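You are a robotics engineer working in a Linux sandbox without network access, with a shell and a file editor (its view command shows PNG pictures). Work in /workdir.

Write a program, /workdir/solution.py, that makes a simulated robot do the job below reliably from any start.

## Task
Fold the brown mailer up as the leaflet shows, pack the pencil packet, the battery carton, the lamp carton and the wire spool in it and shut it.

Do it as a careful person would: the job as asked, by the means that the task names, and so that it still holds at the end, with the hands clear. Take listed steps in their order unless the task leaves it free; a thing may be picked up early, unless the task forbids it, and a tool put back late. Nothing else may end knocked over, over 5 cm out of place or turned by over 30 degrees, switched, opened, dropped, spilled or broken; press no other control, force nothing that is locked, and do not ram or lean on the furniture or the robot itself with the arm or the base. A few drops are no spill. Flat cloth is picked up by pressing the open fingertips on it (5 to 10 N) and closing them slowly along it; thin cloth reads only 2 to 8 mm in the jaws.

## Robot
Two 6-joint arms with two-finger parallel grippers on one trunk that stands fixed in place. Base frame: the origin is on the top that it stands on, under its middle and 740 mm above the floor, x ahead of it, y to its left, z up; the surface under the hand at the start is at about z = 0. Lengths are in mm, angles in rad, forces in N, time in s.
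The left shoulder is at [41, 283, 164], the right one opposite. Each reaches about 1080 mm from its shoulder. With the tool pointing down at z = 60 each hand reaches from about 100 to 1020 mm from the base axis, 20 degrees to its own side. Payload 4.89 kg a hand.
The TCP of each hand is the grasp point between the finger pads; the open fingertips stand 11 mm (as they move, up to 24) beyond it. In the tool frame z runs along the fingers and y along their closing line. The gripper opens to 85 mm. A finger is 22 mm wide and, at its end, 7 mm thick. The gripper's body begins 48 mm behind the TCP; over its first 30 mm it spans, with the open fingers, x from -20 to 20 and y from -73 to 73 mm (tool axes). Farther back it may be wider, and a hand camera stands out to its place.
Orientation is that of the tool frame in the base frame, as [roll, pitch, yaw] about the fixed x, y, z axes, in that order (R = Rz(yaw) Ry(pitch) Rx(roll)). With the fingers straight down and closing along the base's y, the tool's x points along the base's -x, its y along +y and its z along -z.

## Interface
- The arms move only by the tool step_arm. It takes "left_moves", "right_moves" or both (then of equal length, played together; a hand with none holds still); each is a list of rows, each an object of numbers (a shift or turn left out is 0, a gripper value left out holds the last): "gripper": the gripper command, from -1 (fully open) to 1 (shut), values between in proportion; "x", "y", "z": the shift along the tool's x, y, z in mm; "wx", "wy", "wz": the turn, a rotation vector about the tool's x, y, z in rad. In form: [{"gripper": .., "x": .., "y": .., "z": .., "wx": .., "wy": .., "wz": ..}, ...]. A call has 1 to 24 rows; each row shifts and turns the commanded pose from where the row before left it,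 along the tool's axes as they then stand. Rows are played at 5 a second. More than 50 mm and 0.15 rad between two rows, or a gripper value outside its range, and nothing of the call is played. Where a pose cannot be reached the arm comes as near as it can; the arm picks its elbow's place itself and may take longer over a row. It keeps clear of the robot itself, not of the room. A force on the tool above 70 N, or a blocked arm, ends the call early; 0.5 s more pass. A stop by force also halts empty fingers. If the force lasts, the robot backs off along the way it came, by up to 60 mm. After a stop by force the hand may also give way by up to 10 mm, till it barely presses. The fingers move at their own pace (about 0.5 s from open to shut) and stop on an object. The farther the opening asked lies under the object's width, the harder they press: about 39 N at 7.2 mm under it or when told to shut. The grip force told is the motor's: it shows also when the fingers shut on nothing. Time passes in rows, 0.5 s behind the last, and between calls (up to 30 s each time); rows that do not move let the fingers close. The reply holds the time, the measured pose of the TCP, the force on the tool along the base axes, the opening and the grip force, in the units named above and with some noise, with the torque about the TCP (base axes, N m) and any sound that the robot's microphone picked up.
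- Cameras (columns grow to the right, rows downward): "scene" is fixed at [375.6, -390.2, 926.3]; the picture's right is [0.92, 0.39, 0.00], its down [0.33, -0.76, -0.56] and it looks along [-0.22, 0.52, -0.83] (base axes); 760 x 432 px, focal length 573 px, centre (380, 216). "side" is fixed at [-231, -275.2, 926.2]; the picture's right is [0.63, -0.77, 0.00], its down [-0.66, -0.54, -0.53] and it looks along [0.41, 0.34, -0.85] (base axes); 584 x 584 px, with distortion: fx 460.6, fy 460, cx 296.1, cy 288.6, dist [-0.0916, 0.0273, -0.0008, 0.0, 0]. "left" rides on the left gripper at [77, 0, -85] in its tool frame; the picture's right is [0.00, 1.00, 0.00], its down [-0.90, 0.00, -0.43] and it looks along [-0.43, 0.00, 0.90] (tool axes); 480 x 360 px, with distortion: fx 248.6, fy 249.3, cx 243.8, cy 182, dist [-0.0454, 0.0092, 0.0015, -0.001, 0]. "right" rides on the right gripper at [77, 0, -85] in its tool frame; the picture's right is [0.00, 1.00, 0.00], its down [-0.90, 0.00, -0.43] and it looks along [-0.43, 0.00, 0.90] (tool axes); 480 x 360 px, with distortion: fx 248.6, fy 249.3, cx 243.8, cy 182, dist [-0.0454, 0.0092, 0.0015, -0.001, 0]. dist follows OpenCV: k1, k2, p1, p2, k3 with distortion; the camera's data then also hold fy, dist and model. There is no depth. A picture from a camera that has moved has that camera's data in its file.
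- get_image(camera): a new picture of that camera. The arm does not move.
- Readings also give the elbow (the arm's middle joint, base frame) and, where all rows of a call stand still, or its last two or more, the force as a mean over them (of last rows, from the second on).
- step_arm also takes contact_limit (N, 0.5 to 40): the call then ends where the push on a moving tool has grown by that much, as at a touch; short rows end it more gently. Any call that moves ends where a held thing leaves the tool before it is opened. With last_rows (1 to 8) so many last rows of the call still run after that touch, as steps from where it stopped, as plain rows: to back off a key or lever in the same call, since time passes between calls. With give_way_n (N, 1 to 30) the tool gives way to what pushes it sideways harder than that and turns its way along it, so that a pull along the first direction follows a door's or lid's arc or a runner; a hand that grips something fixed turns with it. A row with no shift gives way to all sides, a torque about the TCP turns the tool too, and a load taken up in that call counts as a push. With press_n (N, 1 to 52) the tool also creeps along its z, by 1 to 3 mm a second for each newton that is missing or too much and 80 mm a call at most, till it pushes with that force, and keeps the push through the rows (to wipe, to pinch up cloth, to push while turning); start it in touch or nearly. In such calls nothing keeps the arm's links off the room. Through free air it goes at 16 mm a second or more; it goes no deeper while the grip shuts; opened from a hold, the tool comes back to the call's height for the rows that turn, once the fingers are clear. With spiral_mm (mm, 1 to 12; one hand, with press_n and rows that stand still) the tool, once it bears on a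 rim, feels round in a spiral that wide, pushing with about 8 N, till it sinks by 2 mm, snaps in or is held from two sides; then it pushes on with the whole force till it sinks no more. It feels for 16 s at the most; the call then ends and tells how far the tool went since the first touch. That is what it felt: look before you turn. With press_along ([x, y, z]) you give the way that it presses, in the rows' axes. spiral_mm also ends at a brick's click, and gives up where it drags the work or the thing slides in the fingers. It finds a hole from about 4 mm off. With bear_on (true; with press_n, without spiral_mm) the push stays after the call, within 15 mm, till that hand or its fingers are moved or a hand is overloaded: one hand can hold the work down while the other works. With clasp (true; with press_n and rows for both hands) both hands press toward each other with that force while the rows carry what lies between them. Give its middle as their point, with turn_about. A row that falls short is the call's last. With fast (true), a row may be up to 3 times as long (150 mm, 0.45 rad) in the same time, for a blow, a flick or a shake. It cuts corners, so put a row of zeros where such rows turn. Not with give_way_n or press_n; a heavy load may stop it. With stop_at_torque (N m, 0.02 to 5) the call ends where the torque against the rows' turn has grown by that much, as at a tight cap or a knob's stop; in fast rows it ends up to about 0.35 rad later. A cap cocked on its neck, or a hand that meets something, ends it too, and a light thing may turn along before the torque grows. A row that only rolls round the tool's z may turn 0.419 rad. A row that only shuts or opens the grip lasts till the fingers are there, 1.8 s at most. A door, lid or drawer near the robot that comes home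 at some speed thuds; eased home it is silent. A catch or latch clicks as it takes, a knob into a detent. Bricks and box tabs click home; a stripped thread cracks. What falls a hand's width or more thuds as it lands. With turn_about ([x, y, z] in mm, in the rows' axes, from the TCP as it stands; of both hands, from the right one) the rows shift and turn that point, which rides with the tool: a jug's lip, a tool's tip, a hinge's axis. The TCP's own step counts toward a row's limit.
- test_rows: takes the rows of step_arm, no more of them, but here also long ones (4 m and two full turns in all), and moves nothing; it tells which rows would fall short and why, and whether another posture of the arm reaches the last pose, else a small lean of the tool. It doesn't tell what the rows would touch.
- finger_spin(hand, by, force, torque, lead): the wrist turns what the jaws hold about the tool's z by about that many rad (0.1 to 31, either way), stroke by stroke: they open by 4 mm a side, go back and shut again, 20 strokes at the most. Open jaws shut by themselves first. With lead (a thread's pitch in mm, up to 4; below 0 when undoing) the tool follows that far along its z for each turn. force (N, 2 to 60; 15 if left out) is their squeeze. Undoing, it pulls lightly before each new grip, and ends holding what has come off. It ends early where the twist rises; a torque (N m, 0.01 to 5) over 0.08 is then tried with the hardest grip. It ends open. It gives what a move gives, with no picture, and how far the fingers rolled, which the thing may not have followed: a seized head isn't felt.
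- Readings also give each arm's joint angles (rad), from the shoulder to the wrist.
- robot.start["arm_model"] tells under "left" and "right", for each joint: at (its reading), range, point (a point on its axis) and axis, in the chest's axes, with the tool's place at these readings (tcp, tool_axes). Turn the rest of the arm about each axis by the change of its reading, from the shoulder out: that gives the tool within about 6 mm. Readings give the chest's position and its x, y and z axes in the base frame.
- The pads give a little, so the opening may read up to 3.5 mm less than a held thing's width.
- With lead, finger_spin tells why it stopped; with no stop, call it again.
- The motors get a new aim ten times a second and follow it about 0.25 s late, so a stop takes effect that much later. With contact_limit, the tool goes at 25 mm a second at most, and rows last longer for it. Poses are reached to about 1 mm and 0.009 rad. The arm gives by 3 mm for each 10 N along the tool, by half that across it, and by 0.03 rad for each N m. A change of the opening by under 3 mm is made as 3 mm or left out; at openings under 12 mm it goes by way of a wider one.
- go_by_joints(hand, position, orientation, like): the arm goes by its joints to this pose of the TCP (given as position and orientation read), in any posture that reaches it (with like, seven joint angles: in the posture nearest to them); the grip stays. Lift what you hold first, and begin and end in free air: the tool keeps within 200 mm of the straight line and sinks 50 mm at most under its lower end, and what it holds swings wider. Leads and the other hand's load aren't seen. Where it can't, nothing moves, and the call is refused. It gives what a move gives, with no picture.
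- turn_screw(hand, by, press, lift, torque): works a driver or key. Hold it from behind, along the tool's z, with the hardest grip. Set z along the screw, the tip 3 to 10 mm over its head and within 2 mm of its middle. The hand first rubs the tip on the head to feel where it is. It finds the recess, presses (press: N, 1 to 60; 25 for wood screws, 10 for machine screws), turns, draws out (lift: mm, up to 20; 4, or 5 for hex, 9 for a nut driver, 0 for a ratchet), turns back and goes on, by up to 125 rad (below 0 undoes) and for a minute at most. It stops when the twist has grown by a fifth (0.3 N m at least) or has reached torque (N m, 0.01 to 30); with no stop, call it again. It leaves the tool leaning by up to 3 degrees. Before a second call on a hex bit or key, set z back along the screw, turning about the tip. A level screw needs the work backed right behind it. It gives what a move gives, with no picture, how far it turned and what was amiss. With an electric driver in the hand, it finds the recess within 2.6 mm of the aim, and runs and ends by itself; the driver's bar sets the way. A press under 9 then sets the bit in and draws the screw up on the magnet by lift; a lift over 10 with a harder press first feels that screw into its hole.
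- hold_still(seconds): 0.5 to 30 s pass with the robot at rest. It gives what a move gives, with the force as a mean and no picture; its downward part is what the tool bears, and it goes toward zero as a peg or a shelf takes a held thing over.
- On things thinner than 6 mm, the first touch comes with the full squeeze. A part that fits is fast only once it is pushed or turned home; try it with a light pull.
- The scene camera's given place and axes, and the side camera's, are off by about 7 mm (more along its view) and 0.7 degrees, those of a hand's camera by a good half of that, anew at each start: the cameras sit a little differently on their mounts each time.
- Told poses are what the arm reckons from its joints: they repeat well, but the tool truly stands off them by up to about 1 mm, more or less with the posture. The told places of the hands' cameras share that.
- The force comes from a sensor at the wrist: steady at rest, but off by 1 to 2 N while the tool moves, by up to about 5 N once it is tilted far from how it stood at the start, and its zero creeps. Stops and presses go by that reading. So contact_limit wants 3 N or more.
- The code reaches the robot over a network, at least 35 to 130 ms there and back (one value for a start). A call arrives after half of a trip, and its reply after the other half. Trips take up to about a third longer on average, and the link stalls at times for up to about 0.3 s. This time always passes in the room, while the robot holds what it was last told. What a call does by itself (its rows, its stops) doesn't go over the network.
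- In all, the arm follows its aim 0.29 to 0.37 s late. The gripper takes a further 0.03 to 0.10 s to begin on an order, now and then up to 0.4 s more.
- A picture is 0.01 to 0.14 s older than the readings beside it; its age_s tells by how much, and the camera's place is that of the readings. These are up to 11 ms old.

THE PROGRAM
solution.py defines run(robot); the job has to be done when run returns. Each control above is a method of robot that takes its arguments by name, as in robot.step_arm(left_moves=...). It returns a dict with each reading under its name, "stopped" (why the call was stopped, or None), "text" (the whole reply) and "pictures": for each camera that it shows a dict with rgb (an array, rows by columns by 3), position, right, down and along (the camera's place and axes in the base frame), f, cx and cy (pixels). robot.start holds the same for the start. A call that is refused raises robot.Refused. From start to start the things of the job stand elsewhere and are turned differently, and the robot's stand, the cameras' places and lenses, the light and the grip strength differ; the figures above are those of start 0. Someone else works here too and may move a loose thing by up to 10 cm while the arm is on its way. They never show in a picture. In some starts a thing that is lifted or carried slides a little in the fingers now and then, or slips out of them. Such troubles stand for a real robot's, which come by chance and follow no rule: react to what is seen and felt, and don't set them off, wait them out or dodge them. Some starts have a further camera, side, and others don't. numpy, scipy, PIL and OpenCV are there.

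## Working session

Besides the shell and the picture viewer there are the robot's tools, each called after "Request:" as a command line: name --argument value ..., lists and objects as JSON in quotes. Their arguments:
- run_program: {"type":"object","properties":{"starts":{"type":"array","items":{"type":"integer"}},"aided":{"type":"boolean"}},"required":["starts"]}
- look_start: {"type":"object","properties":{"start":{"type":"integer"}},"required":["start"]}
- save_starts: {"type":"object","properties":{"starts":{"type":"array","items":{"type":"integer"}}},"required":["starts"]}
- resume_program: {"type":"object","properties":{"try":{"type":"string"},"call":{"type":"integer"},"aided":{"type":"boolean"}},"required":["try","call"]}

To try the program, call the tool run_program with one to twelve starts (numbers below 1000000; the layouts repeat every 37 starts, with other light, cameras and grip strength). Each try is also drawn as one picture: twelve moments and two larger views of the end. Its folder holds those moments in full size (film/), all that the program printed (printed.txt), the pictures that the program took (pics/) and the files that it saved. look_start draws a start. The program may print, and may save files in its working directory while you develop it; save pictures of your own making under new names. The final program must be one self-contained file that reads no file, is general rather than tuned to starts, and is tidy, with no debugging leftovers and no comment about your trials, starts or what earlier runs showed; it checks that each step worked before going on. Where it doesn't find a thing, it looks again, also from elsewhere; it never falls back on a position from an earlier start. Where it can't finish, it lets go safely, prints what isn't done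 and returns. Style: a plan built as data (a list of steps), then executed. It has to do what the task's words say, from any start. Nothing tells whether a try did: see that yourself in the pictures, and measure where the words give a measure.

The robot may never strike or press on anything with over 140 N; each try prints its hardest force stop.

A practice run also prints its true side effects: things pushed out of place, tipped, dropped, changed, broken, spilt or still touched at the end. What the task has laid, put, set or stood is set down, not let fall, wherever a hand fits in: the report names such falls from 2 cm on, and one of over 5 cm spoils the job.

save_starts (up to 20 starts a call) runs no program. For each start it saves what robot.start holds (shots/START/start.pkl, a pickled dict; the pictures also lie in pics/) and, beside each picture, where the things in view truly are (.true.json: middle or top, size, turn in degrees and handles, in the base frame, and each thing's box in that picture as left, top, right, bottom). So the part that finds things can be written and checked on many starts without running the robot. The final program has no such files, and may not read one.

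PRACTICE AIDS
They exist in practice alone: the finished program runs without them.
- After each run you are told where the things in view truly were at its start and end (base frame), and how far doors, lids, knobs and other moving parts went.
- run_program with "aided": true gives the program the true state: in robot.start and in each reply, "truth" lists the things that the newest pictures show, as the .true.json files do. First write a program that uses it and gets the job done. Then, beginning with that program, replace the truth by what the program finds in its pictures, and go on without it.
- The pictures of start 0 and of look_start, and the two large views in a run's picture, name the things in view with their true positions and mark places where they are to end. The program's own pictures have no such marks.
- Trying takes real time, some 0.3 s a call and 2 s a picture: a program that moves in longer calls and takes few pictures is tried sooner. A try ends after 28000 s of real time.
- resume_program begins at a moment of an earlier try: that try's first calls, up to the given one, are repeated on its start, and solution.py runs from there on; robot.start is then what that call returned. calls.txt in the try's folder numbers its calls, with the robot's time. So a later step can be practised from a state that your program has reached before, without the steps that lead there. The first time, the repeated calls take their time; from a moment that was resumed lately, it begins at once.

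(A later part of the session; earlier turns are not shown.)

```bash
cd /workdir/dev; wc -l motion.py sight.py steps.py plan.py devjob.py; cat steps.py
```

```text
  260 motion.py
  406 sight.py
  666 steps.py
   81 plan.py
   95 devjob.py
 1508 total


# ---------------------------------------------------------------- finding the blank

PARKED = {'left': TABLE.at(400, 400, 288), 'right': TABLE.at(400, -120, 288)}
SURVEY = {'left': [TABLE.at(230, 200, 280, 0, (15, 0), OPEN), TABLE.at(230, 110, 260, -90, (0, 0), OPEN),
                   TABLE.at(250, 170, 250, -165, (-10, 0), OPEN)],
          'right': [TABLE.at(240, 130, 250, 170, (-10, 0), OPEN), TABLE.at(230, 190, 260, 90, (0, 0), OPEN),
                    TABLE.at(215, 150, 280, 0, (15, 0), OPEN)]}


def come_out(job):
    """Bring the hands over the leaflet and out from under the shelf."""
    hands = job.hands
    hands.move(**{hand: [raised(hands.pose[hand], 288)] for hand in HANDS})
    hands.move(left=[TABLE.at(400, 260, 288)], right=[PARKED['right']])
    hands.try_grip()


def pads_in_camera(start, hand):
    """The open fingers' pads in the axes of the hand's camera, as it is told to sit."""
    camera = start['pictures'][hand]
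    axes = np.array([camera[name] for name in ('right', 'down', 'along')])
    offset = np.subtract(start[hand + '_position'], camera['position'])
    return [(pad @ read_axes(start, hand).T + offset) @ axes.T for pad in PADS]


def find_blank(job):
    """Look at the flat blank from three sides with each hand, and learn from that how the cameras sit."""
    hands, views, whites = job.hands, {}, {}
    hands.move(right=[PARKED['right']])
    for hand in HANDS:
        pictures = []
        for pose in SURVEY[hand]:
            hands.move(**{hand: [pose]})
            pictures.append(job.picture(hand))
        if hand == 'left':
            hands.move(left=[TABLE.at(340, 260, 288, -60), PARKED['left']])
        whites[hand] = white_of(pictures)
        views[hand] = [View(picture, whites[hand], np.zeros(6)) for picture in pictures]
    card = np.vstack([view.meet(np.argwhere(view.card() > 0.5)[:, ::-1], 3) for view in views['left']])
    guess = search(views['left'], Place(*np.median(card, axis=0)[:2], 0), {}, 120, 180)
    fit = fit_cameras(views, {hand: pads_in_camera(job.robot.start, hand) for hand in HANDS}, guess)
    if fit.share < 0.5:
        raise Trouble('the blank was not made out')
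    job.box = Place(*fit.values[:3])
    job.cameras = {hand: (whites[hand], mount) for hand, mount in zip(HANDS, fit.values[3:].reshape(2, 6))}


# ---------------------------------------------------------------- back wall and front wall

FLAT_PLACE = Place(115, 196, -12)       # where the lid's crease is broken
BACK_PLACE = Place(185, 194, -14)       # the back wall's
WALL_PLACE = Place(263, 194, -14)       # where the front wall, the ears and the right side are folded
SIDE_PLACE = Place(280, 55, -13)        # the left side
SHUT_PLACE = Place(270, 105, -6)        # where the box is packed and shut


def other(hand):
    return 'right' if hand == 'left' else 'left'


def against(box, point, normal, yaw, lean, overlap, gap=0.0):
    """Pose of fingers that touch a panel at a point; normal points from the panel to them.

    Open fingers touch it with the one that stands nearer to the front of the box."""
    pose = box.at(*point, yaw, lean, gap)
    normal = np.r_[box.axes @ normal[:2], normal[2]]
    axes = attitude(pose)
    x, y, z = axes.T @ normal
    pose[:3] += normal * (1.5 + FINGER * abs(x) + (3.75 if gap else 7.5) * abs(y) + overlap * max(z, 0))
    if gap:
        pose[:3] += (gap / 2 + 3.75) * axes[:, 1] * np.sign(axes[:2, 1] @ box.axes[:, 0])
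    return pose


def rub_up(hands, hand, crease, length, yaw, force, first, top):
    """Lift a flat flap by rubbing a fingertip up its edge; the crease's u points out along the flap.

    A first short stroke leaves the edge standing off the table, so that the finger has a safe hold for the
    second. Gives how much farther out than expected the edge was felt."""
    def finger(out, z):
        return crease.at(FINGER + out, 0, z, yaw)

    def push():
        return (hands.force(hand) - zero)[:2] @ crease.axes[:, 0]

    hands.travel(80, **{hand: finger(length + 6, 20)})
    zero = hands.force(hand)
    shift, rest = 0.0, 0
    for _ in range(5):
        reach = length + shift + (5 if rest else 6)
        hands.move(step=8, **{hand: [finger(reach, z) for z in (hands.pose[hand][2], 4, 1.5 if rest else -1)]})
        low = hands.measured(hand)[2]
        while push() < force - 1:
            reach -= min(2.0, (force - push()) / 4)
            if reach < length - 14:
                raise Trouble('the edge of the card was not felt')
            hands.move(step=3, **{hand: [finger(reach, low - 0.1)]})
        if not rest:
            shift = crease.local(hands.measured(hand))[0] - FINGER - length
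        radius = (reach - shift) / unit(rest)[0]
        centre = shift, low - radius * unit(rest)[1]
        angles = np.arange(rest + 5, (top if rest else first) + 1, 5)
        hands.move(step=length / 10, **{hand: [finger(*radius * unit(angle) + centre) for angle in angles]})
        if push() < 1.5:
            force += 1
        elif rest:
            return shift
        else:
            rest = 5
    raise Trouble('the flap kept slipping off the finger')


def push_over(length, top):
    """(distance from the crease, height) of a fingertip that slips behind a lifted flap and pushes it over."""
    radius = 0.73 * length
    angles = np.linspace(90, top, int(top - 80) // 10 + 1)
    arc = [radius * unit(angle) + 1.5 * unit(angle - 90) + (0, 1.5) for angle in angles]
    return [(0.33 * length, radius + 1), (0.13 * length, radius)] + arc


def slide_blank(job):
    """Draw the flat blank to where both hands reach its tuck flap, clear of the leaflet and the tray."""
    hands = job.hands
    hands.travel(250, left=PARKED['left'])
    for _ in range(6):
        job.look('right', overhead)
        box = job.box
        goal = np.array([357 - 0.4 * max(box.angle, 0) - 291 * unit(box.angle)[0], 200 - 0.6 * box.angle])
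        shift = goal - box.xy
        if abs(shift[0]) < 9 and abs(shift[1]) < 16:
            return
        spots = [box.at(u, v, 20, 45 - box.angle)
                 for u, v in ((160, -55), (160, 0), (160, 55), (192, -113), (192, 113), (205, 0))]
        start = min(spots, key=lambda spot: np.linalg.norm(spot[:2] + shift / 2 - (250, 100)))
        hands.travel(120, right=start)
        start[2] = hands.press('right', 12)
        hands.move(step=15, right=[start + np.r_[shift * 1.2, np.zeros(5)]])
        hands.lift('right', 30)
        job.box = Place(*goal, box.angle)
    raise Trouble('the blank could not be drawn into place')


def lift_flap(job):
    """Hold the lid down and stand the tuck flap up, so that there is something to take the blank by."""
    hands = job.hands
    slide_blank(job)
    v = np.clip(-20 - 1.2 * job.box.angle, -40, 10)
    hands.travel(60, right=resting(job.box.at(156, v, 30, 90, (-17, -20))))
    hands.press('right')
    job.confirm('left', overhead)
    job.box = job.box.shifted(rub_up(hands, 'left', job.box.shifted(237, v), 54, 0, 10, 25, 55), 0)
    crease = job.box.shifted(237 + FINGER, v)
    hands.move(step=12, left=[crease.at(d, np.interp(d, [-10, 30], [25, 0]), z) for d, z in push_over(54, 110)])
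    hands.move(step=15, left=[crease.at(30, 25, 45), crease.at(30, 25, 75)])


def lift_lid(job):
    """Take the blank by its tuck flap, draw it into place, and break the creases of the lid and the back wall."""
    hands = job.hands

    def holding(wall, lid, gap=0.0, drawn=6, place=None):
        u, z = (59.3, 1.5) + 63.1 * unit(wall) + 114.6 * unit(lid)
        return backed((place or job.box).at(u, 35, z, -90, (0.25 * wall, 0), gap), drawn)

    def draw(goal, lid, holder, force):
        hands.lift('right', 25)
        hands.move(step=15, right=np.linspace(hands.pose['right'], resting(holder), 6)[1:],
                   left=[holding(0, lid, place=job.box.toward(goal, share)) for share in np.linspace(0.2, 1, 5)])
        job.box = goal
        hands.press('right', force)

    hands.travel(75, left=job.box.at(245, 35, 7, -90, gap=70))
    hands.move(step=4, left=[holding(0, 0, gap) for gap in (30, 18)])
    hands.grip('left', 1.5, 6)
    draw(FLAT_PLACE, 0, FLAT_PLACE.at(80, -55, 25, 30, (-6, -15)), 14)
    hands.move(step=15, left=[holding(0, lid) for lid in np.linspace(7.5, 90, 12)])
    hands.move(step=15, left=[holding(0, lid) for lid in (80, 70, 60, 55)])
    draw(BACK_PLACE, 55, BACK_PLACE.at(-15, -45, 25, 20, (-19, 0)), 30)
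    way = np.linspace((0, 55), (82, 112), 10)
    hands.move(step=15, left=[holding(*angles) for angles in way[1:]])
    hands.move(step=15, left=[holding(*angles) for angles in np.linspace(way[-1], (36, 74), 6)[1:]])
    hands.set_gap('left', 24)
    hands.move(left=[holding(36, 74, 24, 30), holding(36, 76, 24, 70)])


def push_back_wall(job):
    """Push the lid upright from behind, slide down it, and press the back wall over; the right hand stays the lid."""
    hands, box = job.hands, job.box

    def behind(angle, reach, lean, yaw=-140):
        along, normal = np.insert(unit(angle), 1, 0), np.insert(unit(angle - 90), 1, 0)
        return against(box, (59.3, 35, 1.5) + reach * along, normal, yaw, (lean, 0), 0)

    if 'right' not in hands.pressing:
        hands.travel(25, right=resting(box.at(-15, -45, 25, 20, (-19, 0))))
        hands.press('right', 30)
    directions = np.cumsum([job.folds[name] for name in ('back wall', 'lid', 'tuck flap')])
    u, z = (59.3, 1.5) + sum(length * unit(angle) for length, angle in zip((63.1, 114.6, 54), directions))
    rising = [box.at(u + 30, 35, z - 24, -110), box.at(118, 35, 186, -125, (14, 0)), box.at(100, 35, 180, -140, (28, 0))]
    hands.move(left=[raised(rising[0], z + 30)])
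    hands.move(step=20, left=rising)
    hands.move(step=15, left=[box.at(u, 35, z, -135, (lean, 0))
                              for u, z, lean in ((107, 110, 30), (118, 65, 27), (121, 36, 24))])
    way = [behind(angle, 50, np.interp(angle, [56, 95], [24, 32]), np.interp(angle, [56, 95], [-135, -150]))
           for angle in np.linspace(56, 164, 12)]
    hands.move(step=10, left=way)
    hands.move(step=12, left=way[-2:2:-1])
    hands.move(step=12, left=[behind(*point) for point in ((78, 75, 34), (66, 120, 30), (62, 170, 18), (60, 225, 0), (62, 270, 0))])


def shove_box(job):
    """Push the box out to where both hands reach its walls, with the open fingers at the foot of the back wall."""
    hands, box = job.hands, job.box

    def pushing(place, u):
        return place.at(u, -12, 7, 0, (-6, 0), 70)

    hands.travel(15, right=box.at(10, -40, 15, 0, (-6, 0), 30))
    hands.move(right=[pushing(box, 36)])
    hands.move(left=[TABLE.at(390, 210, 285, -90)])
    hands.move(step=15, right=[pushing(box.toward(WALL_PLACE.shifted(1, 5), share), 47) for share in np.linspace(0, 1, 5)])
    job.box = WALL_PLACE
    hands.move(right=[pushing(WALL_PLACE, 20)])
    hands.move(left=[TABLE.at(350, 320, 255, -60)])
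    job.look('right')
    if job.box.distance(WALL_PLACE) > 15 or abs(job.box.angle - WALL_PLACE.angle) > 6:
        raise Trouble('the box did not follow the push')


def raise_front_wall(job):
    hands, box = job.hands, job.box
    hands.move(right=[box.at(-90, -110, 80, 90), box.at(-120, -90, 80, 180)])
    if 'left' not in hands.pressing:
        hands.travel(250, left=box.at(17, 13, 25, -12, (4, 10)))
        hands.press('left', 36, 8 * box.axes[:, 0])
    if job.folds['front wall'] < 30:
        box = job.box = box.shifted(-rub_up(hands, 'right', box.shifted(-59, -55, 180), 60.5, 0, 13, 25, 55), 0)
    else:
        hands.travel(80, right=box.at(-140, -55, 20, 180))
    way = []
    for d, z in push_over(60.5, 166):
        share = np.interp(d, [-10, 30], [1, 0])
        way.append(box.at(-59 - FINGER - d, -55 - 15 * share, z + 2 * share, 180, (0, -18 * share)))
    hands.move(step=10, right=way)
    hands.move(step=12, right=way[-2:1:-1])
    hands.move(step=3, right=[way[1], way[0]])
    hands.move(right=[way[0] + (-10, -20, 40, 0, 0, 0, 0)])
    hands.lift('left', 95)


# ---------------------------------------------------------------- ears and side walls

def hold_floor(job, hand):
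    """Have the other hand hold the box down, on its own side, while this hand works."""
    hands, holder = job.hands, other(hand)
    if holder not in hands.pressing:
        job.look(hand)
        hands.travel(95, **{holder: job.box.at(2, 48 if holder == 'left' else -142, 25)})
        hands.press(holder, 30)
        job.confirm(hand)


# Yaw, lean (along u, outward) and opening of the hand that folds an ear: as it starts, and from half way on.
EAR_ATTITUDES = {('right', -1): ((90, -4, 5, 0), (0, 0, 14, 0)), ('right', 1): ((90, -10, 32, 0), (0, 0, 12, 0)),
                 ('left', -1): ((90, 22, 0, 52), (90, 17, 4, 28)), ('left', 1): ((90, -12, 32, 0), (0, 0, 4, 0))}


def fold_ear(job, hand, end):
    """Push an ear round its crease till it nearly lies on its wall; end is -1 in front, 1 at the back."""
    hold_floor(job, hand)
    hands, box, side = job.hands, job.box, SIDE[hand]
    first, last = np.array(EAR_ATTITUDES[hand, end]) * (-side, 1, side, 1)
    up, inward, out = np.array([[end * 0.34, 0, 0.94], [-end * 0.94, 0, 0.34], [0, side, 0]])

    def finger(angle):
        along, normal = unit(angle) @ [out, inward], unit(angle - 90) @ [out, inward]
        point = (end * 59, side * 94.5, 1.5) + np.interp(angle, [0, 60, 100, 140], [40, 24, 16, 9]) * up + 42 * along
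        yaw, *lean, gap = first + np.interp(angle, [10, 80], [0, 1]) * (last - first)
        return against(box, point, normal, yaw, lean, 16, gap)

    start = finger(-26) + np.r_[box.axes[:, 0] * (-3 if first[3] else 11 * end), 4 * (end < 0), np.zeros(4)]
    outside = start + np.r_[(28 if end > 0 else 0) * box.axes @ out[:2], np.zeros(5)]
    hands.lift(hand, 110)
    hands.travel(110, **{hand: backed(outside, 70) if end > 0 else raised(start, 70)})
    hands.move(step=15, **{hand: [outside, start]})
    hands.move(step=15, **{hand: [finger(angle) for angle in np.linspace(-5, 162, 11)]})
    hands.move(step=15, **{hand: [finger(angle) for angle in (145, 128, 110, 90, 68)] + [backed(finger(60), 80)]})


PALM_SPOT = 22      # where along a side wall the fingertips stand when the leaning hand's palm bears on its top


def rolling(box, side, outer, inner, reach, lean, gap=None, yaw=0):
    """Pose with the inner fingertip on the inner wall, so far from its crease, for these directions of both walls."""
    point = 62.8 * unit(outer) + 7.5 * unit(outer + 12) + reach * unit(inner) + 1.5 * unit(inner - 90) + (0, 1.5)
    point += np.interp(inner, [140, 165], [np.interp(yaw, [0, 45], [7.5, FINGER]), 0]) * unit(-lean)
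    gap = (1.5 - point[0]) / unit(lean)[0] if gap is None else gap
    out, z = point + gap / 2 * unit(-lean)
    share = np.interp(outer, [15, 70], [0, 1])
    return box.at(PALM_SPOT * share, side * (98.2 + out), z + 1.2 * share, -side * yaw, (-7 * share, side * lean), gap)
< truncated lines 310-321 >
...rub_up(hands, hand, job.box.shifted(0, side * 168.5, side * 90), 60, -180 * side, 8, 40, 50)
    job.box = job.box.shifted(0, side * shift)
    for point in RAISING:
        hands.move(step=10, **{hand: [rolling(job.box, side, *point)]})


def square_walls(job):
    """Draw the two left ears together with the open fingertips, which stands both walls upright, and bear on them."""
    hands, box = job.hands, job.box

    def tips(gap, sunk):
        return box.at(0, 104, np.interp(gap, [23, 46, 67, 85], [53.5, 61, 65, 67]) - sunk, -90, (0, -8), gap)

    hands.move(left=[raised(hands.pose['left'], 90), tips(OPEN, -25)])
    hands.move(step=5, left=[tips(OPEN, -5), tips(OPEN, 5)])
    hands.move(left=[tips(gap, 5.5) for gap in np.linspace(80, 25, 12)])
    ease_walls(job, 2.2)


def ease_walls(job, slack):
    """Press the left ears down to the floor, then let them rise so that the side wall fits between the walls."""
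    hands = job.hands
    hands.move(step=3, left=[raised(hands.pose['left'], 44.0)])
    hands.move(step=3, left=[raised(hands.pose['left'], hands.measured('left')[2] + slack)])
    hands.pressing.add('left')


def sink_side(job, hand):
    """Swing the inner wall down, squeeze it so that its tabs slide to their slots, and press it home with the palm."""
    hands, box, side = job.hands, job.box, SIDE[hand]

    def astride(middle, z, gap):
        return box.at(PALM_SPOT, side * middle, z, 0, (-36, 0), gap)

    clicks = hands.clicks
    hands.move(step=10, **{hand: [rolling(box, side, *point) for point in SINKING]})
    for squeeze, depth, slack in ((13, 0, 3.4), (16, -2, 1.4), (20, -4, 2.6), (24, -4, 2.2)):
        for gap, middle in ((31, 84.2), (26, 86.5), (21, 88), (17, 90), (0, 94.5), (14, 95)):
            hands.move(step=10, **{hand: [astride(middle, 24, gap)]})
        gap = max(0.0, 11.5 - 7.2 * squeeze / hands.strength[hand])
        hands.set_gap(hand, gap)
        hands.move(step=3, **{hand: [astride(95, depth, gap)]})
        hands.move(step=3, **{hand: [astride(95, 12, gap)]})
        hands.set_gap(hand, 16)
        hands.move(step=5, **{hand: [astride(88, 22, 32)]})
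        if hands.clicks > clicks:
            return
        if hand == 'right':
            ease_walls(job, slack)
    hands.move(step=10, **{hand: [rolling(box, side, *point) for point in (RAISING[-4:] + SINKING)[::-1]]})
    raise Trouble(f'the tabs of the {hand} side did not click')


def fold_side(job, hand):
    """Fold a side's outer wall up and its inner wall down over the ears, till its tabs click into the floor."""
    if hand == 'right':
        hold_floor(job, hand)
    else:
        hold_box(job, SIDE_PLACE)
    raise_side(job, hand)
    if hand == 'right':
        square_walls(job)
    sink_side(job, hand)
    if hand == 'right':
        job.hands.lift('left', 100)
    job.hands.lift(hand, 90)
    job.folds.update({'front wall': 90, 'back wall': 90, f'{hand} front ear': 90, f'{hand} back ear': 90})


def hold_box(job, place):
    """Have the right hand take the finished right wall, slide the box to a place and bear on it."""
    hands = job.hands
    if 'right' in hands.pressing and job.box.distance(place) < 15:
        return
    if 'right' not in hands.pressing:
        job.look('left')
        hands.travel(80, right=job.box.at(0, -94.5, 80, gap=36))
        if hands.move(step=5, touch=10, right=[job.box.at(0, -94.5, 32, gap=36)]):
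            raise Trouble('the fingers missed the wall')
        hands.grip('right', 6, 13)
    if place.xy[1] > job.box.xy[1]:
        hands.move(left=[TABLE.at(330, 330, 200, -45)])
    hands.move(step=3, right=[raised(hands.pose['right'], 32.5)])
    hands.move(step=15, right=[job.box.toward(place, share).at(0, -94.5, 32.5) for share in np.linspace(0, 1, 5)])
    job.box = place
    hands.move(step=3, right=[place.at(0, -94.5, 25)])
    hands.pressing.add('right')
    job.confirm('left')


def flatten_ear(job, end):
    """Press a left ear flat on its upright wall, so that it springs back no farther than square."""
    hold_box(job, SIDE_PLACE)
    hands, box = job.hands, job.box
    axes = np.array([[0, 1, 0], [-end, 0, 0]])

    def finger(angle):
        point = (end * 59, 94.5, 24) + 42 * unit(angle) @ axes
        return against(box, point, unit(angle - 90) @ axes, 0, (-18 * end, 4), 0)

    hands.travel(90, left=finger(40))
    hands.move(step=15, left=[finger(angle) for angle in np.linspace(60, 176, 8)])
    hands.move(step=15, left=[finger(angle) for angle in (150, 128, 110, 90, 68)] + [raised(finger(60), 90)])


# ---------------------------------------------------------------- packing

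TRAY_VIEW = TABLE.at(150, -90, 150, -70, gap=OPEN)
SEARCH_VIEWS = [TRAY_VIEW, TABLE.at(190, -110, 250, -70, gap=OPEN), TABLE.at(260, -120, 250, 0, (8, 0), OPEN),
                TABLE.at(190, 90, 250, 0, (8, 0), OPEN)]


def place_box(job):
    """Slide the box to where it is packed, and take the right arm out of the left one's way."""
    hold_box(job, SHUT_PLACE)
    hands = job.hands
    hands.move(step=3, right=[raised(hands.pose['right'], 32)])
    hands.set_gap('right', 24)
    hands.lift('right', 90)
    hands.move(right=[job.box.at(0, -180, 130), TABLE.at(360, -130, 230, -60), TABLE.at(440, -50, 290, -60)])
    job.find_packed()


def seek(job, name):
    """Find a thing that is still to be packed, first on the tray and then round it."""
    job.hands.travel(130, left=job.box.at(-80, 0, 130, gap=OPEN))
    for pose in SEARCH_VIEWS:
        job.hands.move(left=[pose])
        thing = find_thing(job.view('left'), name, 4)
        if thing:
            return thing
    raise Trouble(f'the {name} was not found')


def free_spot(job, size, u, v):
    """The spot near (u, v) on the floor of the box with the most room for a thing and the fingers beside it."""
    def fill(image, solid, value):
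        pixels = solid[:len(solid) // 2, 1::-1] + np.array(image.shape[::-1]) // 2
        return cv2.fillConvexPoly(image, np.round(pixels).astype(np.int32), value)

    def outline(size):
        return disc(size[0], 0) if size[0] == size[1] else block(*size)

    floor = fill(np.zeros((121, 201), np.uint8), block(112, 178, 0), 1)
    for thing in job.packed.values():
        turned = outline(thing.size) @ turn([0, 0, thing.place.angle - job.box.angle]).T
        fill(floor, turned + (*job.box.local(thing.place.xy), 0), 0)
    needed = fill(fill(np.zeros((101, 81), np.uint8), outline(size), 1), block(2 * FINGER, size[1] + 24, 0), 1)
    room = cv2.erode(cv2.distanceTransform(floor, cv2.DIST_L2, 5), needed, borderValue=0)
    us, vs = np.mgrid[-60:61, -100:101]
    merit = np.minimum(room, 4) - 0.15 * np.hypot(us - u, vs - v) - 100 * ((np.abs(us - u) > 8) | (np.abs(vs) > 35))
    return us.flat[merit.argmax()], vs.flat[merit.argmax()]


def pack(job, name, u, v, lean, more_lean=0, turned=0):
    """Take a thing across its width and lay it near (u, v) in the box, the hand leaning away from the nearer wall.

    The round spool is taken with more lean and set down turned, which keeps the hand off the robot's stand."""
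    hands = job.hands

    def holding(place, z, gap=0.0, more=0):
        return resting(place.at(0, 0, z, 0, (lean + more, 0), gap))

    def taking(thing, z):
        angle = 20 if thing.size[0] == thing.size[1] else wrap(thing.place.angle + 90, 180) - 90
        return holding(Place(*thing.place.xy, angle), z, thing.size[1] + 12, more_lean)

    thing = seek(job, name)
    for _ in range(4):
        hands.travel(110, left=taking(thing, 60))
        seen, thing = thing, find_thing(job.view('left'), name, 4)
        if thing and thing.place.distance(seen.place) < 8:
            break
        thing = thing or seek(job, name)
    width = thing.size[1]
    hands.move(left=[taking(thing, 60), taking(thing, 36)])
    if hands.move(step=5, touch=6, left=[taking(thing, 8)]):
        raise Trouble(f'the fingers met something beside the {name}')
    hands.grip('left', width - 4, width + 3)
    hands.carrying = True
    spot = job.box.shifted(*free_spot(job, thing.size, u, v), turned)
    hands.travel(85, left=holding(spot.shifted(-60, -40), 85))
    hands.move(left=[holding(spot, 85)])
    spot = spot.shifted(-slipped(job, name, spot, 81), 0)
    hands.move(step=20, left=[holding(spot, 85), holding(spot, 30)])
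    hands.move(step=4, touch=4, left=[holding(spot, 3)])
    hands.carrying = False
    hands.set_gap('left', width + 9)
    hands.lift('left', 90)
    job.find_packed()
    if name not in job.packed:
        raise Trouble(f'the {name} is not in the box')


def slipped(job, name, spot, z):
    """How far along its length the held thing sits off the spot over which the hand holds it."""
    held = find_thing(job.view('left'), name, z - 1, spot)
    return float(np.clip(spot.local(held.place.xy)[0], -15, 15)) if held else 0.0


def spread(job):
    """Push the two packed things apart with the backs of the fingers."""
    hands, box = job.hands, job.box

    def between(z, gap):
        return box.at(14, -1, z, 0, (-7, 0), gap)

    hands.move(left=[between(90, 0), between(36, 0)])
    if not hands.move(step=5, touch=5, left=[between(14, 0)]):
        hands.move(left=[between(14, gap) for gap in (20, 40, 64)])
        hands.set_gap('left', 50)
    hands.lift('left', 90)
    job.find_packed()


def check_packed(job):
    job.find_packed()
    missing = [name for name in THINGS if name not in job.packed]
    if missing:
        raise Trouble('not seen in the box: ' + ', '.join(missing))


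# ---------------------------------------------------------------- the lid

HINGE = np.array([61.0, 64.6])      # the lid's crease on the upright back wall
LID = 114.6


def hold_lid(job, hand):
    """Slip the fingers down over the tuck flap and take the lid by its end, upright."""
    hands, side = job.hands, SIDE[hand]
    if hand in hands.pressing:
        return
    if other(hand) in hands.pressing:
        hands.set_gap(other(hand), 50)
        hands.lift(other(hand), 250)
        hands.move(**{other(hand): [job.box.at(60, -170 * side, 250)]})
    job.look('left')
    box = job.box

    def over(u, z, gap):
        return box.at(u, side * 58, HINGE[1] + LID + z, -90 * side, (0, 8 * side), gap)

    hands.move(left=[box.at(0, 150, 250, -45) if hand == 'left' else box.at(70, 170, 200)], right=[box.at(90, -170, 220)])
    hands.travel(HINGE[1] + LID + 70, **{hand: over(82, 70, OPEN)})
    hands.move(step=15, **{hand: [over(82, 25, OPEN)]})
    hands.move(step=5, **{hand: [over(72, 20, 45), over(HINGE[0], 15, 16)]})
    hands.move(step=6, **{hand: [over(HINGE[0], -11, 16)]})
    hands.grip(hand, 1.5, 6)
    hands.move(step=2, **{hand: [over(HINGE[0], -14, 0)]})
    hands.pressing.add(hand)
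    job.folds['lid'] = 0.0


def fold_wing(job, hand):
    """Push a wing of the upright lid round its crease and press it flat on the lid."""
    hold_lid(job, other(hand))
    hands, box, side = job.hands, job.box, SIDE[hand]
    axes = np.array([[0, side, 0], [-1, 0, 0]])

    def finger(angle):
        point = (HINGE[0], side * 87, HINGE[1] + 68) + 41 * unit(angle) @ axes
        lean = (np.interp(angle, [30, 120], [0, -18]), side * np.interp(angle, [60, 150], [20, 12]))
        return against(box, point, unit(angle - 90) @ axes, 0, lean, 18)

    hands.travel(190, **{hand: finger(-28)})
    hands.move(step=15, **{hand: [finger(angle) for angle in np.linspace(-8, 178, 12)]})
    hands.move(step=15, **{hand: [finger(angle) for angle in (150, 128, 110, 90, 72)]})
    hands.move(step=15, **{hand: [box.at(45, side * 135, 150, 0, (0, side * 8))]})
    hands.move(**{hand: [box.at(62, side * 120, 215)]})


def flap_point(lid, flap, reach):
    """(u, z) of a point on the tuck flap, for these directions of the lid and the flap."""
    return HINGE + LID * unit(lid) + reach * unit(flap)


def steady_box(job):
    """Bear on the outer edge of the left wall, clear of the lid's way."""
    hands = job.hands
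    if 'left' not in hands.pressing:
        hands.move(left=[job.box.at(40, 170, max(220, hands.pose['left'][2]))])
        job.confirm('left')
        hands.travel(110, left=job.box.at(-10, 102, 80, -90, (0, 24)))
        hands.move(step=3, left=[job.box.at(-10, 102, 58, -90, (0, 24))])
        hands.pressing.add('left')


def bend_flap(job):
    """With the right fingers on the tuck flap alone, tip the lid back and the flap forward."""
    hold_lid(job, 'right')
    hands, box = job.hands, job.box

    def holding(lid, flap, gap=0.0, reach=26):
        u, z = flap_point(lid, flap, reach)
        return box.at(u, -40, z, 90, (90 - flap, 0), gap)

    hands.set_gap('right', 16)
    hands.move(step=10, right=[holding(90, 90, 16)])
    hands.grip('right', 1.5, 6)
    steady_box(job)
    hands.move(step=14, right=[holding(90 - 62 * share, 90 + 56 * share) for share in np.linspace(0.125, 1, 8)])
    hands.move(step=14, right=[holding(lid, flap) for lid, flap in ((45, 140), (60, 135), (75, 135))])
    hands.set_gap('right', 40)
    hands.move(right=[holding(75, 135, 40, 85)])


def closing(box, lid, bend, reach, lean):
    """Pose with one fingertip on the outside of the bent tuck flap and the other behind or on the lid."""
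    point = flap_point(lid, lid + bend, reach) + 1.5 * unit(lid + bend - 90)
    across = unit(-lean)
    slope = across @ unit(lid - 90)
    gap = min(62.0, (1.5 - (point - HINGE) @ unit(lid - 90)) / max(slope, 0.01))
    u, z = point + gap / 2 * across
    return box.at(u, -25, z, 90, (lean, 0), gap)


def seating(box, lid, along, lean, gap):
    """Pose with the rear fingertip on the lid, so far from its crease."""
    u, z = HINGE + along * unit(lid) + 1.5 * unit(lid - 90) - gap / 2 * unit(-lean)
    return box.at(u, -25, z, 90, (lean, 0), gap)


CLOSING = [(62, 50, 40, 10), (80, 60, 40, 10), (95, 66, 40, 10), (108, 76, 40, 8), (118, 90, 39, 4),
           (126, 102, 37, -2), (135, 110, 35, -8), (145, 112, 33, -14), (153, 112, 31, -18), (159, 111, 29, -20)]
SEATING = [(162, 78, -20, 46), (165, 80, -14, 52), (170, 84, -7, 58), (175, 88, 0, 62), (178, 88, 0, 62), (181, 88, 0, 62)]


def shut_lid(job):
    """Bring the lid down with its flap curled in behind the front wall."""
    steady_box(job)
    hands, box = job.hands, job.box
    hands.travel(255, right=closing(box, *CLOSING[0]) + np.r_[box.axes @ (28, 0), np.zeros(5)])
    for point in CLOSING:
        hands.move(step=10, right=[closing(box, *point)])
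    for point in SEATING:
        hands.move(step=8, right=[seating(box, *point)])
    hands.lift('right', 90)
    hands.lift('left', 100)
    hands.move(right=[box.at(60, -150, 150, 90)])


def press_lid(job):
    """Press the lid's front edge right down."""
    hands, box = job.hands, job.box
    hands.move(left=[box.at(40, 200, 200)])
    hands.travel(125, right=box.at(-42, 0, 85, 90))
    hands.move(step=3, right=[box.at(-42, 0, 60.5, 90)])
    hands.lift('right', 125)


def stand_clear(job):
    job.hands.move(right=[job.box.at(20, -30, 200, 90), job.box.at(60, -180, 200)])
```

```bash
cd /workdir/dev; cat motion.py; cat plan.py
```

```text
"""Fold the brown mailer, pack the four things in it and shut it.

The hands' cameras find the mailer by fitting a jointed model of its panels to its outline, and the things by their
colours. PLAN, at the end, lists the steps; run() carries them out and checks each before the next.
Lengths are in mm and angles in degrees.
"""
import re
from collections import namedtuple

import cv2
import numpy as np

HANDS = ('left', 'right')
SIDE = {'left': 1, 'right': -1}
FINGER = 11.0           # half the width of a finger
OPEN = 85.0
STIFFNESS = (5, 5, 2.8)     # newtons for each mm that a hand gives way


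class Trouble(Exception):
    """A step did not go as planned."""


# ---------------------------------------------------------------- poses

def turn(vector):
    """Rotation matrix of a rotation vector in degrees."""
    return cv2.Rodrigues(np.radians(np.array(vector, float)))[0]


def turn_vector(matrix):
    return cv2.Rodrigues(matrix)[0].ravel()


def unit(angle):
    return np.array([np.cos(np.radians(angle)), np.sin(np.radians(angle))])


def wrap(angle, period=360.0):
    return (angle + period / 2) % period - period / 2


def tip_length(gap):
    """How far the fingertips stand beyond the TCP at this opening."""
    return np.sqrt(57.5 ** 2 - (gap / 2 - 5.7) ** 2) - 33.3


def attitude(pose):
    """Tool axes of a pose: [x, y, z of the fingertips, yaw, lean to x, lean to y, opening]."""
    return turn([-pose[5], pose[4], 0]) @ turn([0, 0, pose[3]]) @ np.diag([-1.0, 1.0, -1.0])


def tool_frame(pose):
    axes = attitude(pose)
    return pose[:3] - tip_length(pose[6]) * axes[:, 2], axes


def raised(pose, z):
    return np.r_[pose[:2], z, pose[3:]]


def with_gap(pose, gap):
    return np.r_[pose[:6], gap]


def backed(pose, distance):
    """The pose drawn back along the fingers."""
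    return np.r_[pose[:3] - distance * attitude(pose)[:, 2], pose[3:]]


def resting(pose):
    """Raise a leaning pose so that the lowest corner of the shut fingertips is at its height."""
    axes = attitude(pose)
    return raised(pose, pose[2] + FINGER * abs(axes[2, 0]) + 7.5 * abs(axes[2, 1]))


def read_axes(reading, hand):
    roll, pitch, yaw = np.degrees(reading[hand + '_orientation'])
    return turn([0, 0, yaw]) @ turn([0, pitch, 0]) @ turn([roll, 0, 0])


class Place:
    """A frame on the table; for the mailer, u points to the lid and v to the left."""

    def __init__(self, x, y, angle):
        self.xy = np.array([x, y], float)
        self.angle = float(angle)
        self.axes = turn([0, 0, angle])[:2, :2]

    def at(self, u, v, z, yaw=0.0, lean=(0.0, 0.0), gap=0.0):
        return np.r_[self.xy + self.axes @ [u, v], z, yaw + self.angle, self.axes @ lean, gap]

    def local(self, point):
        return self.axes.T @ (np.asarray(point)[:2] - self.xy)

    def shifted(self, u, v, turned=0.0):
        return Place(*(self.xy + self.axes @ [u, v]), self.angle + turned)

    def distance(self, other):
        return np.linalg.norm(self.xy - other.xy)

    def toward(self, other, share):
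        return Place(*(self.xy + share * (other.xy - self.xy)), self.angle + share * (other.angle - self.angle))


TABLE = Place(0, 0, 0)


# ---------------------------------------------------------------- the two hands

class Hands:
    """Moves the hands through lists of poses and keeps track of where they were sent."""

    def __init__(self, robot):
        self.robot = robot
        self.reading = robot.start
        self.clicks = 0
        self.pressing = set()
        self.carrying = False
        self.strength = {}
        self.pose = {hand: np.r_[np.zeros(6), OPEN] for hand in HANDS}
        for hand in HANDS:
            self.pose[hand] = self.measured(hand)

    def measured(self, hand):
        axes = read_axes(self.reading, hand)
        back = -axes[:, 2]
        lean = back[:2] * np.degrees(1 / np.sinc(np.arccos(min(back[2], 1.0)) / np.pi))
        camera = turn([lean[1], -lean[0], 0]) @ -axes[:, 0]
        old = self.pose[hand]
        yaw = old[3] + wrap(np.degrees(np.arctan2(camera[1], camera[0])) - old[3])
        return np.r_[self.reading[hand + '_position'] - tip_length(old[6]) * back, yaw, lean, old[6]]

    def force(self, hand):
        return np.array(self.reading[hand + '_force'])

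    def opening(self, hand):
        return self.reading[hand + '_gripper_width']

    def move(self, step=45.0, touch=None, **paths):
        """Pass through the poses given for each hand; True if a touch ended the move."""
        self.pressing -= set(paths)
        tracks = {hand: [self.pose[hand]] for hand in paths}
        for goals in zip(*paths.values()):
            count = max(self.rows_needed(tracks[hand][-1], goal, step) for hand, goal in zip(paths, goals))
            for hand, goal in zip(paths, goals):
                tracks[hand] += list(np.linspace(tracks[hand][-1], goal, count + 1)[1:])
        rows = {hand: [self.row(a, b) for a, b in zip(track, track[1:])] for hand, track in tracks.items()}
        total = len(next(iter(rows.values())))
        for first in range(0, total, 24):
            last = min(first + 24, total)
            call = {hand + '_moves': rows[hand][first:last] for hand in rows}
            if touch:
                call['contact_limit'] = touch
            self.reading = self.robot.step_arm(**call)
            self.clicks += self.reading['text'].count('click')
            for hand in rows:
                self.pose[hand] = tracks[hand][last]
            stopped = self.reading['stopped']
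            if stopped:
                done = first + int((re.findall(r'row (\d+)', stopped) or [1])[0])
                for hand in rows:
                    self.pose[hand] = tracks[hand][min(done, total)]
                let_go = 'left the tool' in stopped
                harmless = not self.carrying if let_go else bool(touch)
                self.after_stop(harmless)
                if not harmless:
                    raise Trouble(stopped)
                if not let_go:
                    return True
                return self.move(step, touch, **{hand: track[min(done, total):] for hand, track in tracks.items()})
            for hand in rows:
                if self.is_astray(hand):
                    self.pose[hand] = self.measured(hand)
                    raise Trouble(f'the {hand} hand fell short of its pose')
        return False

    def after_stop(self, press_again):
        """A stop leaves both hands where they are; one that held the work down takes up its push again."""
        holding = {hand: [self.pose[hand]] for hand in self.pressing}
        for hand in HANDS:
            self.pose[hand] = self.measured(hand) - np.r_[self.force(hand) / STIFFNESS, np.zeros(4)]
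        self.pressing = set()
        if holding and press_again:
            self.move(step=4, **holding)
            self.pressing = set(holding)

    def is_astray(self, hand):
        miss = np.linalg.norm(self.measured(hand)[:3] - self.pose[hand][:3])
        return miss > 12 + 0.4 * np.linalg.norm(self.force(hand)) or f'{hand} hand out of reach' in self.reading['text']

    @staticmethod
    def rows_needed(start, goal, step):
        change = goal - start
        angle = np.hypot(abs(change[3]), np.linalg.norm(change[4:6]))
        length = np.linalg.norm(change[:3])
        longest = length + 0.43 * angle + 0.3 * abs(change[6])
        return int(np.ceil(max(1, length / step, longest / 49, angle / min(7.0, 0.5 * step))))

    @staticmethod
    def row(start, goal):
        (p0, r0), (p1, r1) = tool_frame(start), tool_frame(goal)
        values = np.r_[r0.T @ (p1 - p0), turn_vector(r0.T @ r1)]
        row = dict(zip(('x', 'y', 'z', 'wx', 'wy', 'wz'), map(float, values)))
        row['gripper'] = float(np.clip(1 - goal[6] / 42.6, -1, 1))
        return row

    def travel(self, over, **goals):
        """Go up to a height, across, and down to the goals."""
        paths = {}
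        for hand, goal in goals.items():
            now = self.pose[hand]
            paths[hand] = [raised(now, max(now[2], over)), raised(goal, max(goal[2], over)), goal]
        self.move(**paths)

    def lift(self, hand, z):
        self.move(**{hand: [raised(self.pose[hand], z)]})

    def press(self, hand, force=20.0, brace=(0.0, 0.0)):
        """Lower the fingertips onto the card till they hold it down; gives the height they are sent to."""
        pose, zero = self.pose[hand], self.force(hand)
        corner = resting(raised(pose, 0))[2]
        self.move(step=8, **{hand: [raised(pose, corner + 9), raised(pose, corner + 1)]})
        for tolerance in (3.5, 3.5, 4, 5, 7, 10):
            excess = self.force(hand) - zero - (*brace, force)
            if np.linalg.norm(excess) < tolerance:
                self.pressing.add(hand)
                return self.pose[hand][2] - corner
            self.move(step=3, **{hand: [self.pose[hand] + np.r_[excess / STIFFNESS, np.zeros(4)]]})
        raise Trouble('the card could not be held down')

    def try_grip(self):
        """Learn how hard the fingers squeeze, by shutting them on nothing."""
        self.move(**{hand: [with_gap(self.pose[hand], 0)] * 2 for hand in HANDS})
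        self.strength = {hand: self.reading[hand + '_finger_force'] for hand in HANDS}

    def grip(self, hand, least, most):
        """Shut the fingers firmly on something whose thickness lies in this range."""
        for _ in range(3):
            self.set_gap(hand, 0)
            width = self.opening(hand)
            if self.reading[hand + '_finger_force'] > 0.8 * self.strength[hand]:
                break
            self.set_gap(hand, width + 18)
        if not least <= self.opening(hand) <= most:
            raise Trouble(f'the {hand} fingers shut to {width:.0f} mm')

    def set_gap(self, hand, gap):
        self.move(**{hand: [with_gap(self.pose[hand], gap)]})

    def let_go(self, hand):
        """Set down what the hand carries, open it and draw it back from the work."""
        holding = self.opening(hand) > 1.5 and self.reading[hand + '_finger_force'] > 5
        if holding and self.carrying:
            self.move(step=5, touch=4, **{hand: [raised(self.pose[hand], 3)]})
        self.carrying = False
        if holding:
            self.set_gap(hand, min(self.opening(hand) + 12, OPEN))
        pose = self.pose[hand]
        self.move(step=15, **{hand: [backed(pose, np.clip(250 - pose[2], 0, 100))]})


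# ---------------------------------------------------------------- the plan

# A step with an eye (a hand and its vantage) is done once that hand sees each of its folds, which are given with
# their least and their usual angle. The other steps check their own outcome.
Step = namedtuple('Step', 'what action args eye folds tries', defaults=((), None, None, 3))


def side_folds(hand):
    return {f'{hand} outer wall': (84, 90), f'{hand} wall top': (60, 90), f'{hand} inner wall': (60, 90)}


PLAN = [
    Step('bring the hands out', come_out),
    Step('find the blank', find_blank),
    Step('lift the tuck flap', lift_flap, (), ('left', overhead), {'tuck flap': (30, 55)}, 4),
    Step('lift the lid and the back wall', lift_lid, (), ('left', overhead),
         {'back wall': (20, 32), 'lid': (15, 37), 'tuck flap': (-30, 6)}),
    Step('fold the back wall', push_back_wall, (), ('left', overhead),
         {'back wall': (54, 63), 'lid': (-30, -9), 'tuck flap': (-30, 0)}),
    Step('push the box out', shove_box),
    Step('fold the front wall', raise_front_wall, (), ('right', beside), {'front wall': (64, 75)}),
    Step('fold the right front ear', fold_ear, ('right', -1), ('right', beside), {'right front ear': (66, 82)}),
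    Step('fold the right back ear', fold_ear, ('right', 1), ('right', beside), {'right back ear': (66, 82)}),
    Step('fold the left front ear', fold_ear, ('left', -1), ('left', beside), {'left front ear': (66, 82)}),
    Step('fold the left back ear', fold_ear, ('left', 1), ('left', beside), {'left back ear': (66, 82)}),
    Step('fold the right side', fold_side, ('right',), ('right', beside), side_folds('right')),
    Step('square the left front ear', flatten_ear, (-1,), ('left', beside), {'left front ear': (70, 84)}),
    Step('square the left back ear', flatten_ear, (1,), ('left', beside), {'left back ear': (70, 88)}),
    Step('fold the left side', fold_side, ('left',), ('left', beside), side_folds('left')),
    Step('slide the box to the tray', place_box),
    Step('pack the pencil packet', pack, ('pencil packet', 8, 31, 0), tries=5),
    Step('pack the battery carton', pack, ('battery carton', 24, -33, -9), tries=5),
    Step('make room between them', spread),
    Step('pack the lamp carton', pack, ('lamp carton', 25, 9, -9), tries=5),
    Step('pack the wire spool', pack, ('wire spool', -25, -27, 14, 6, 8), tries=5),
    Step('count the packed things', check_packed),
    Step('fold the right wing', fold_wing, ('right',), ('right', over_lid), {'right wing': (65, 88)}),
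    Step('fold the left wing', fold_wing, ('left',), ('left', over_lid), {'left wing': (65, 88)}),
    Step('bend the tuck flap', bend_flap, (), ('right', over_lid), {'lid': (-40, -16), 'tuck flap': (40, 59)}),
    Step('shut the lid', shut_lid, (), ('left', over_floor), {'lid': (70, 90), 'tuck flap': (0, 90)}),
    Step('press the lid home', press_lid, (), ('right', from_behind), {'lid': (86, 90)}),
    Step('take the hands away', stand_clear),
]


def attempt(job, action, *args):
    """Gives what an action reports as amiss; if it breaks off, the hands let go and that is reported."""
    try:
        return action(*args) or []
    except (Trouble, job.robot.Refused) as trouble:
        for hand in HANDS:
            try:
                job.hands.let_go(hand)
            except (Trouble, job.robot.Refused) as stuck:
                print(f'The {hand} hand could not draw back: {stuck}.')
        return [str(trouble)]


def carry_out(job, step):
    for _ in range(step.tries):
        faults = attempt(job, step.action, job, *step.args)
        if step.eye:
            short = attempt(job, job.check, *step.eye, step.folds)
            faults = short and faults + short
        if not faults:
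            return True
        print(f'While trying to {step.what}: {"; ".join(faults)}.')
    return False


def run(robot):
    job = Job(robot)
    for index, step in enumerate(PLAN):
        if not carry_out(job, step):
            for hand in HANDS:
                attempt(job, job.hands.let_go, hand)
            print('Not done: ' + '; '.join(step.what for step in PLAN[index:]) + '.')
            return
    print('The mailer is folded, packed and shut.')
```

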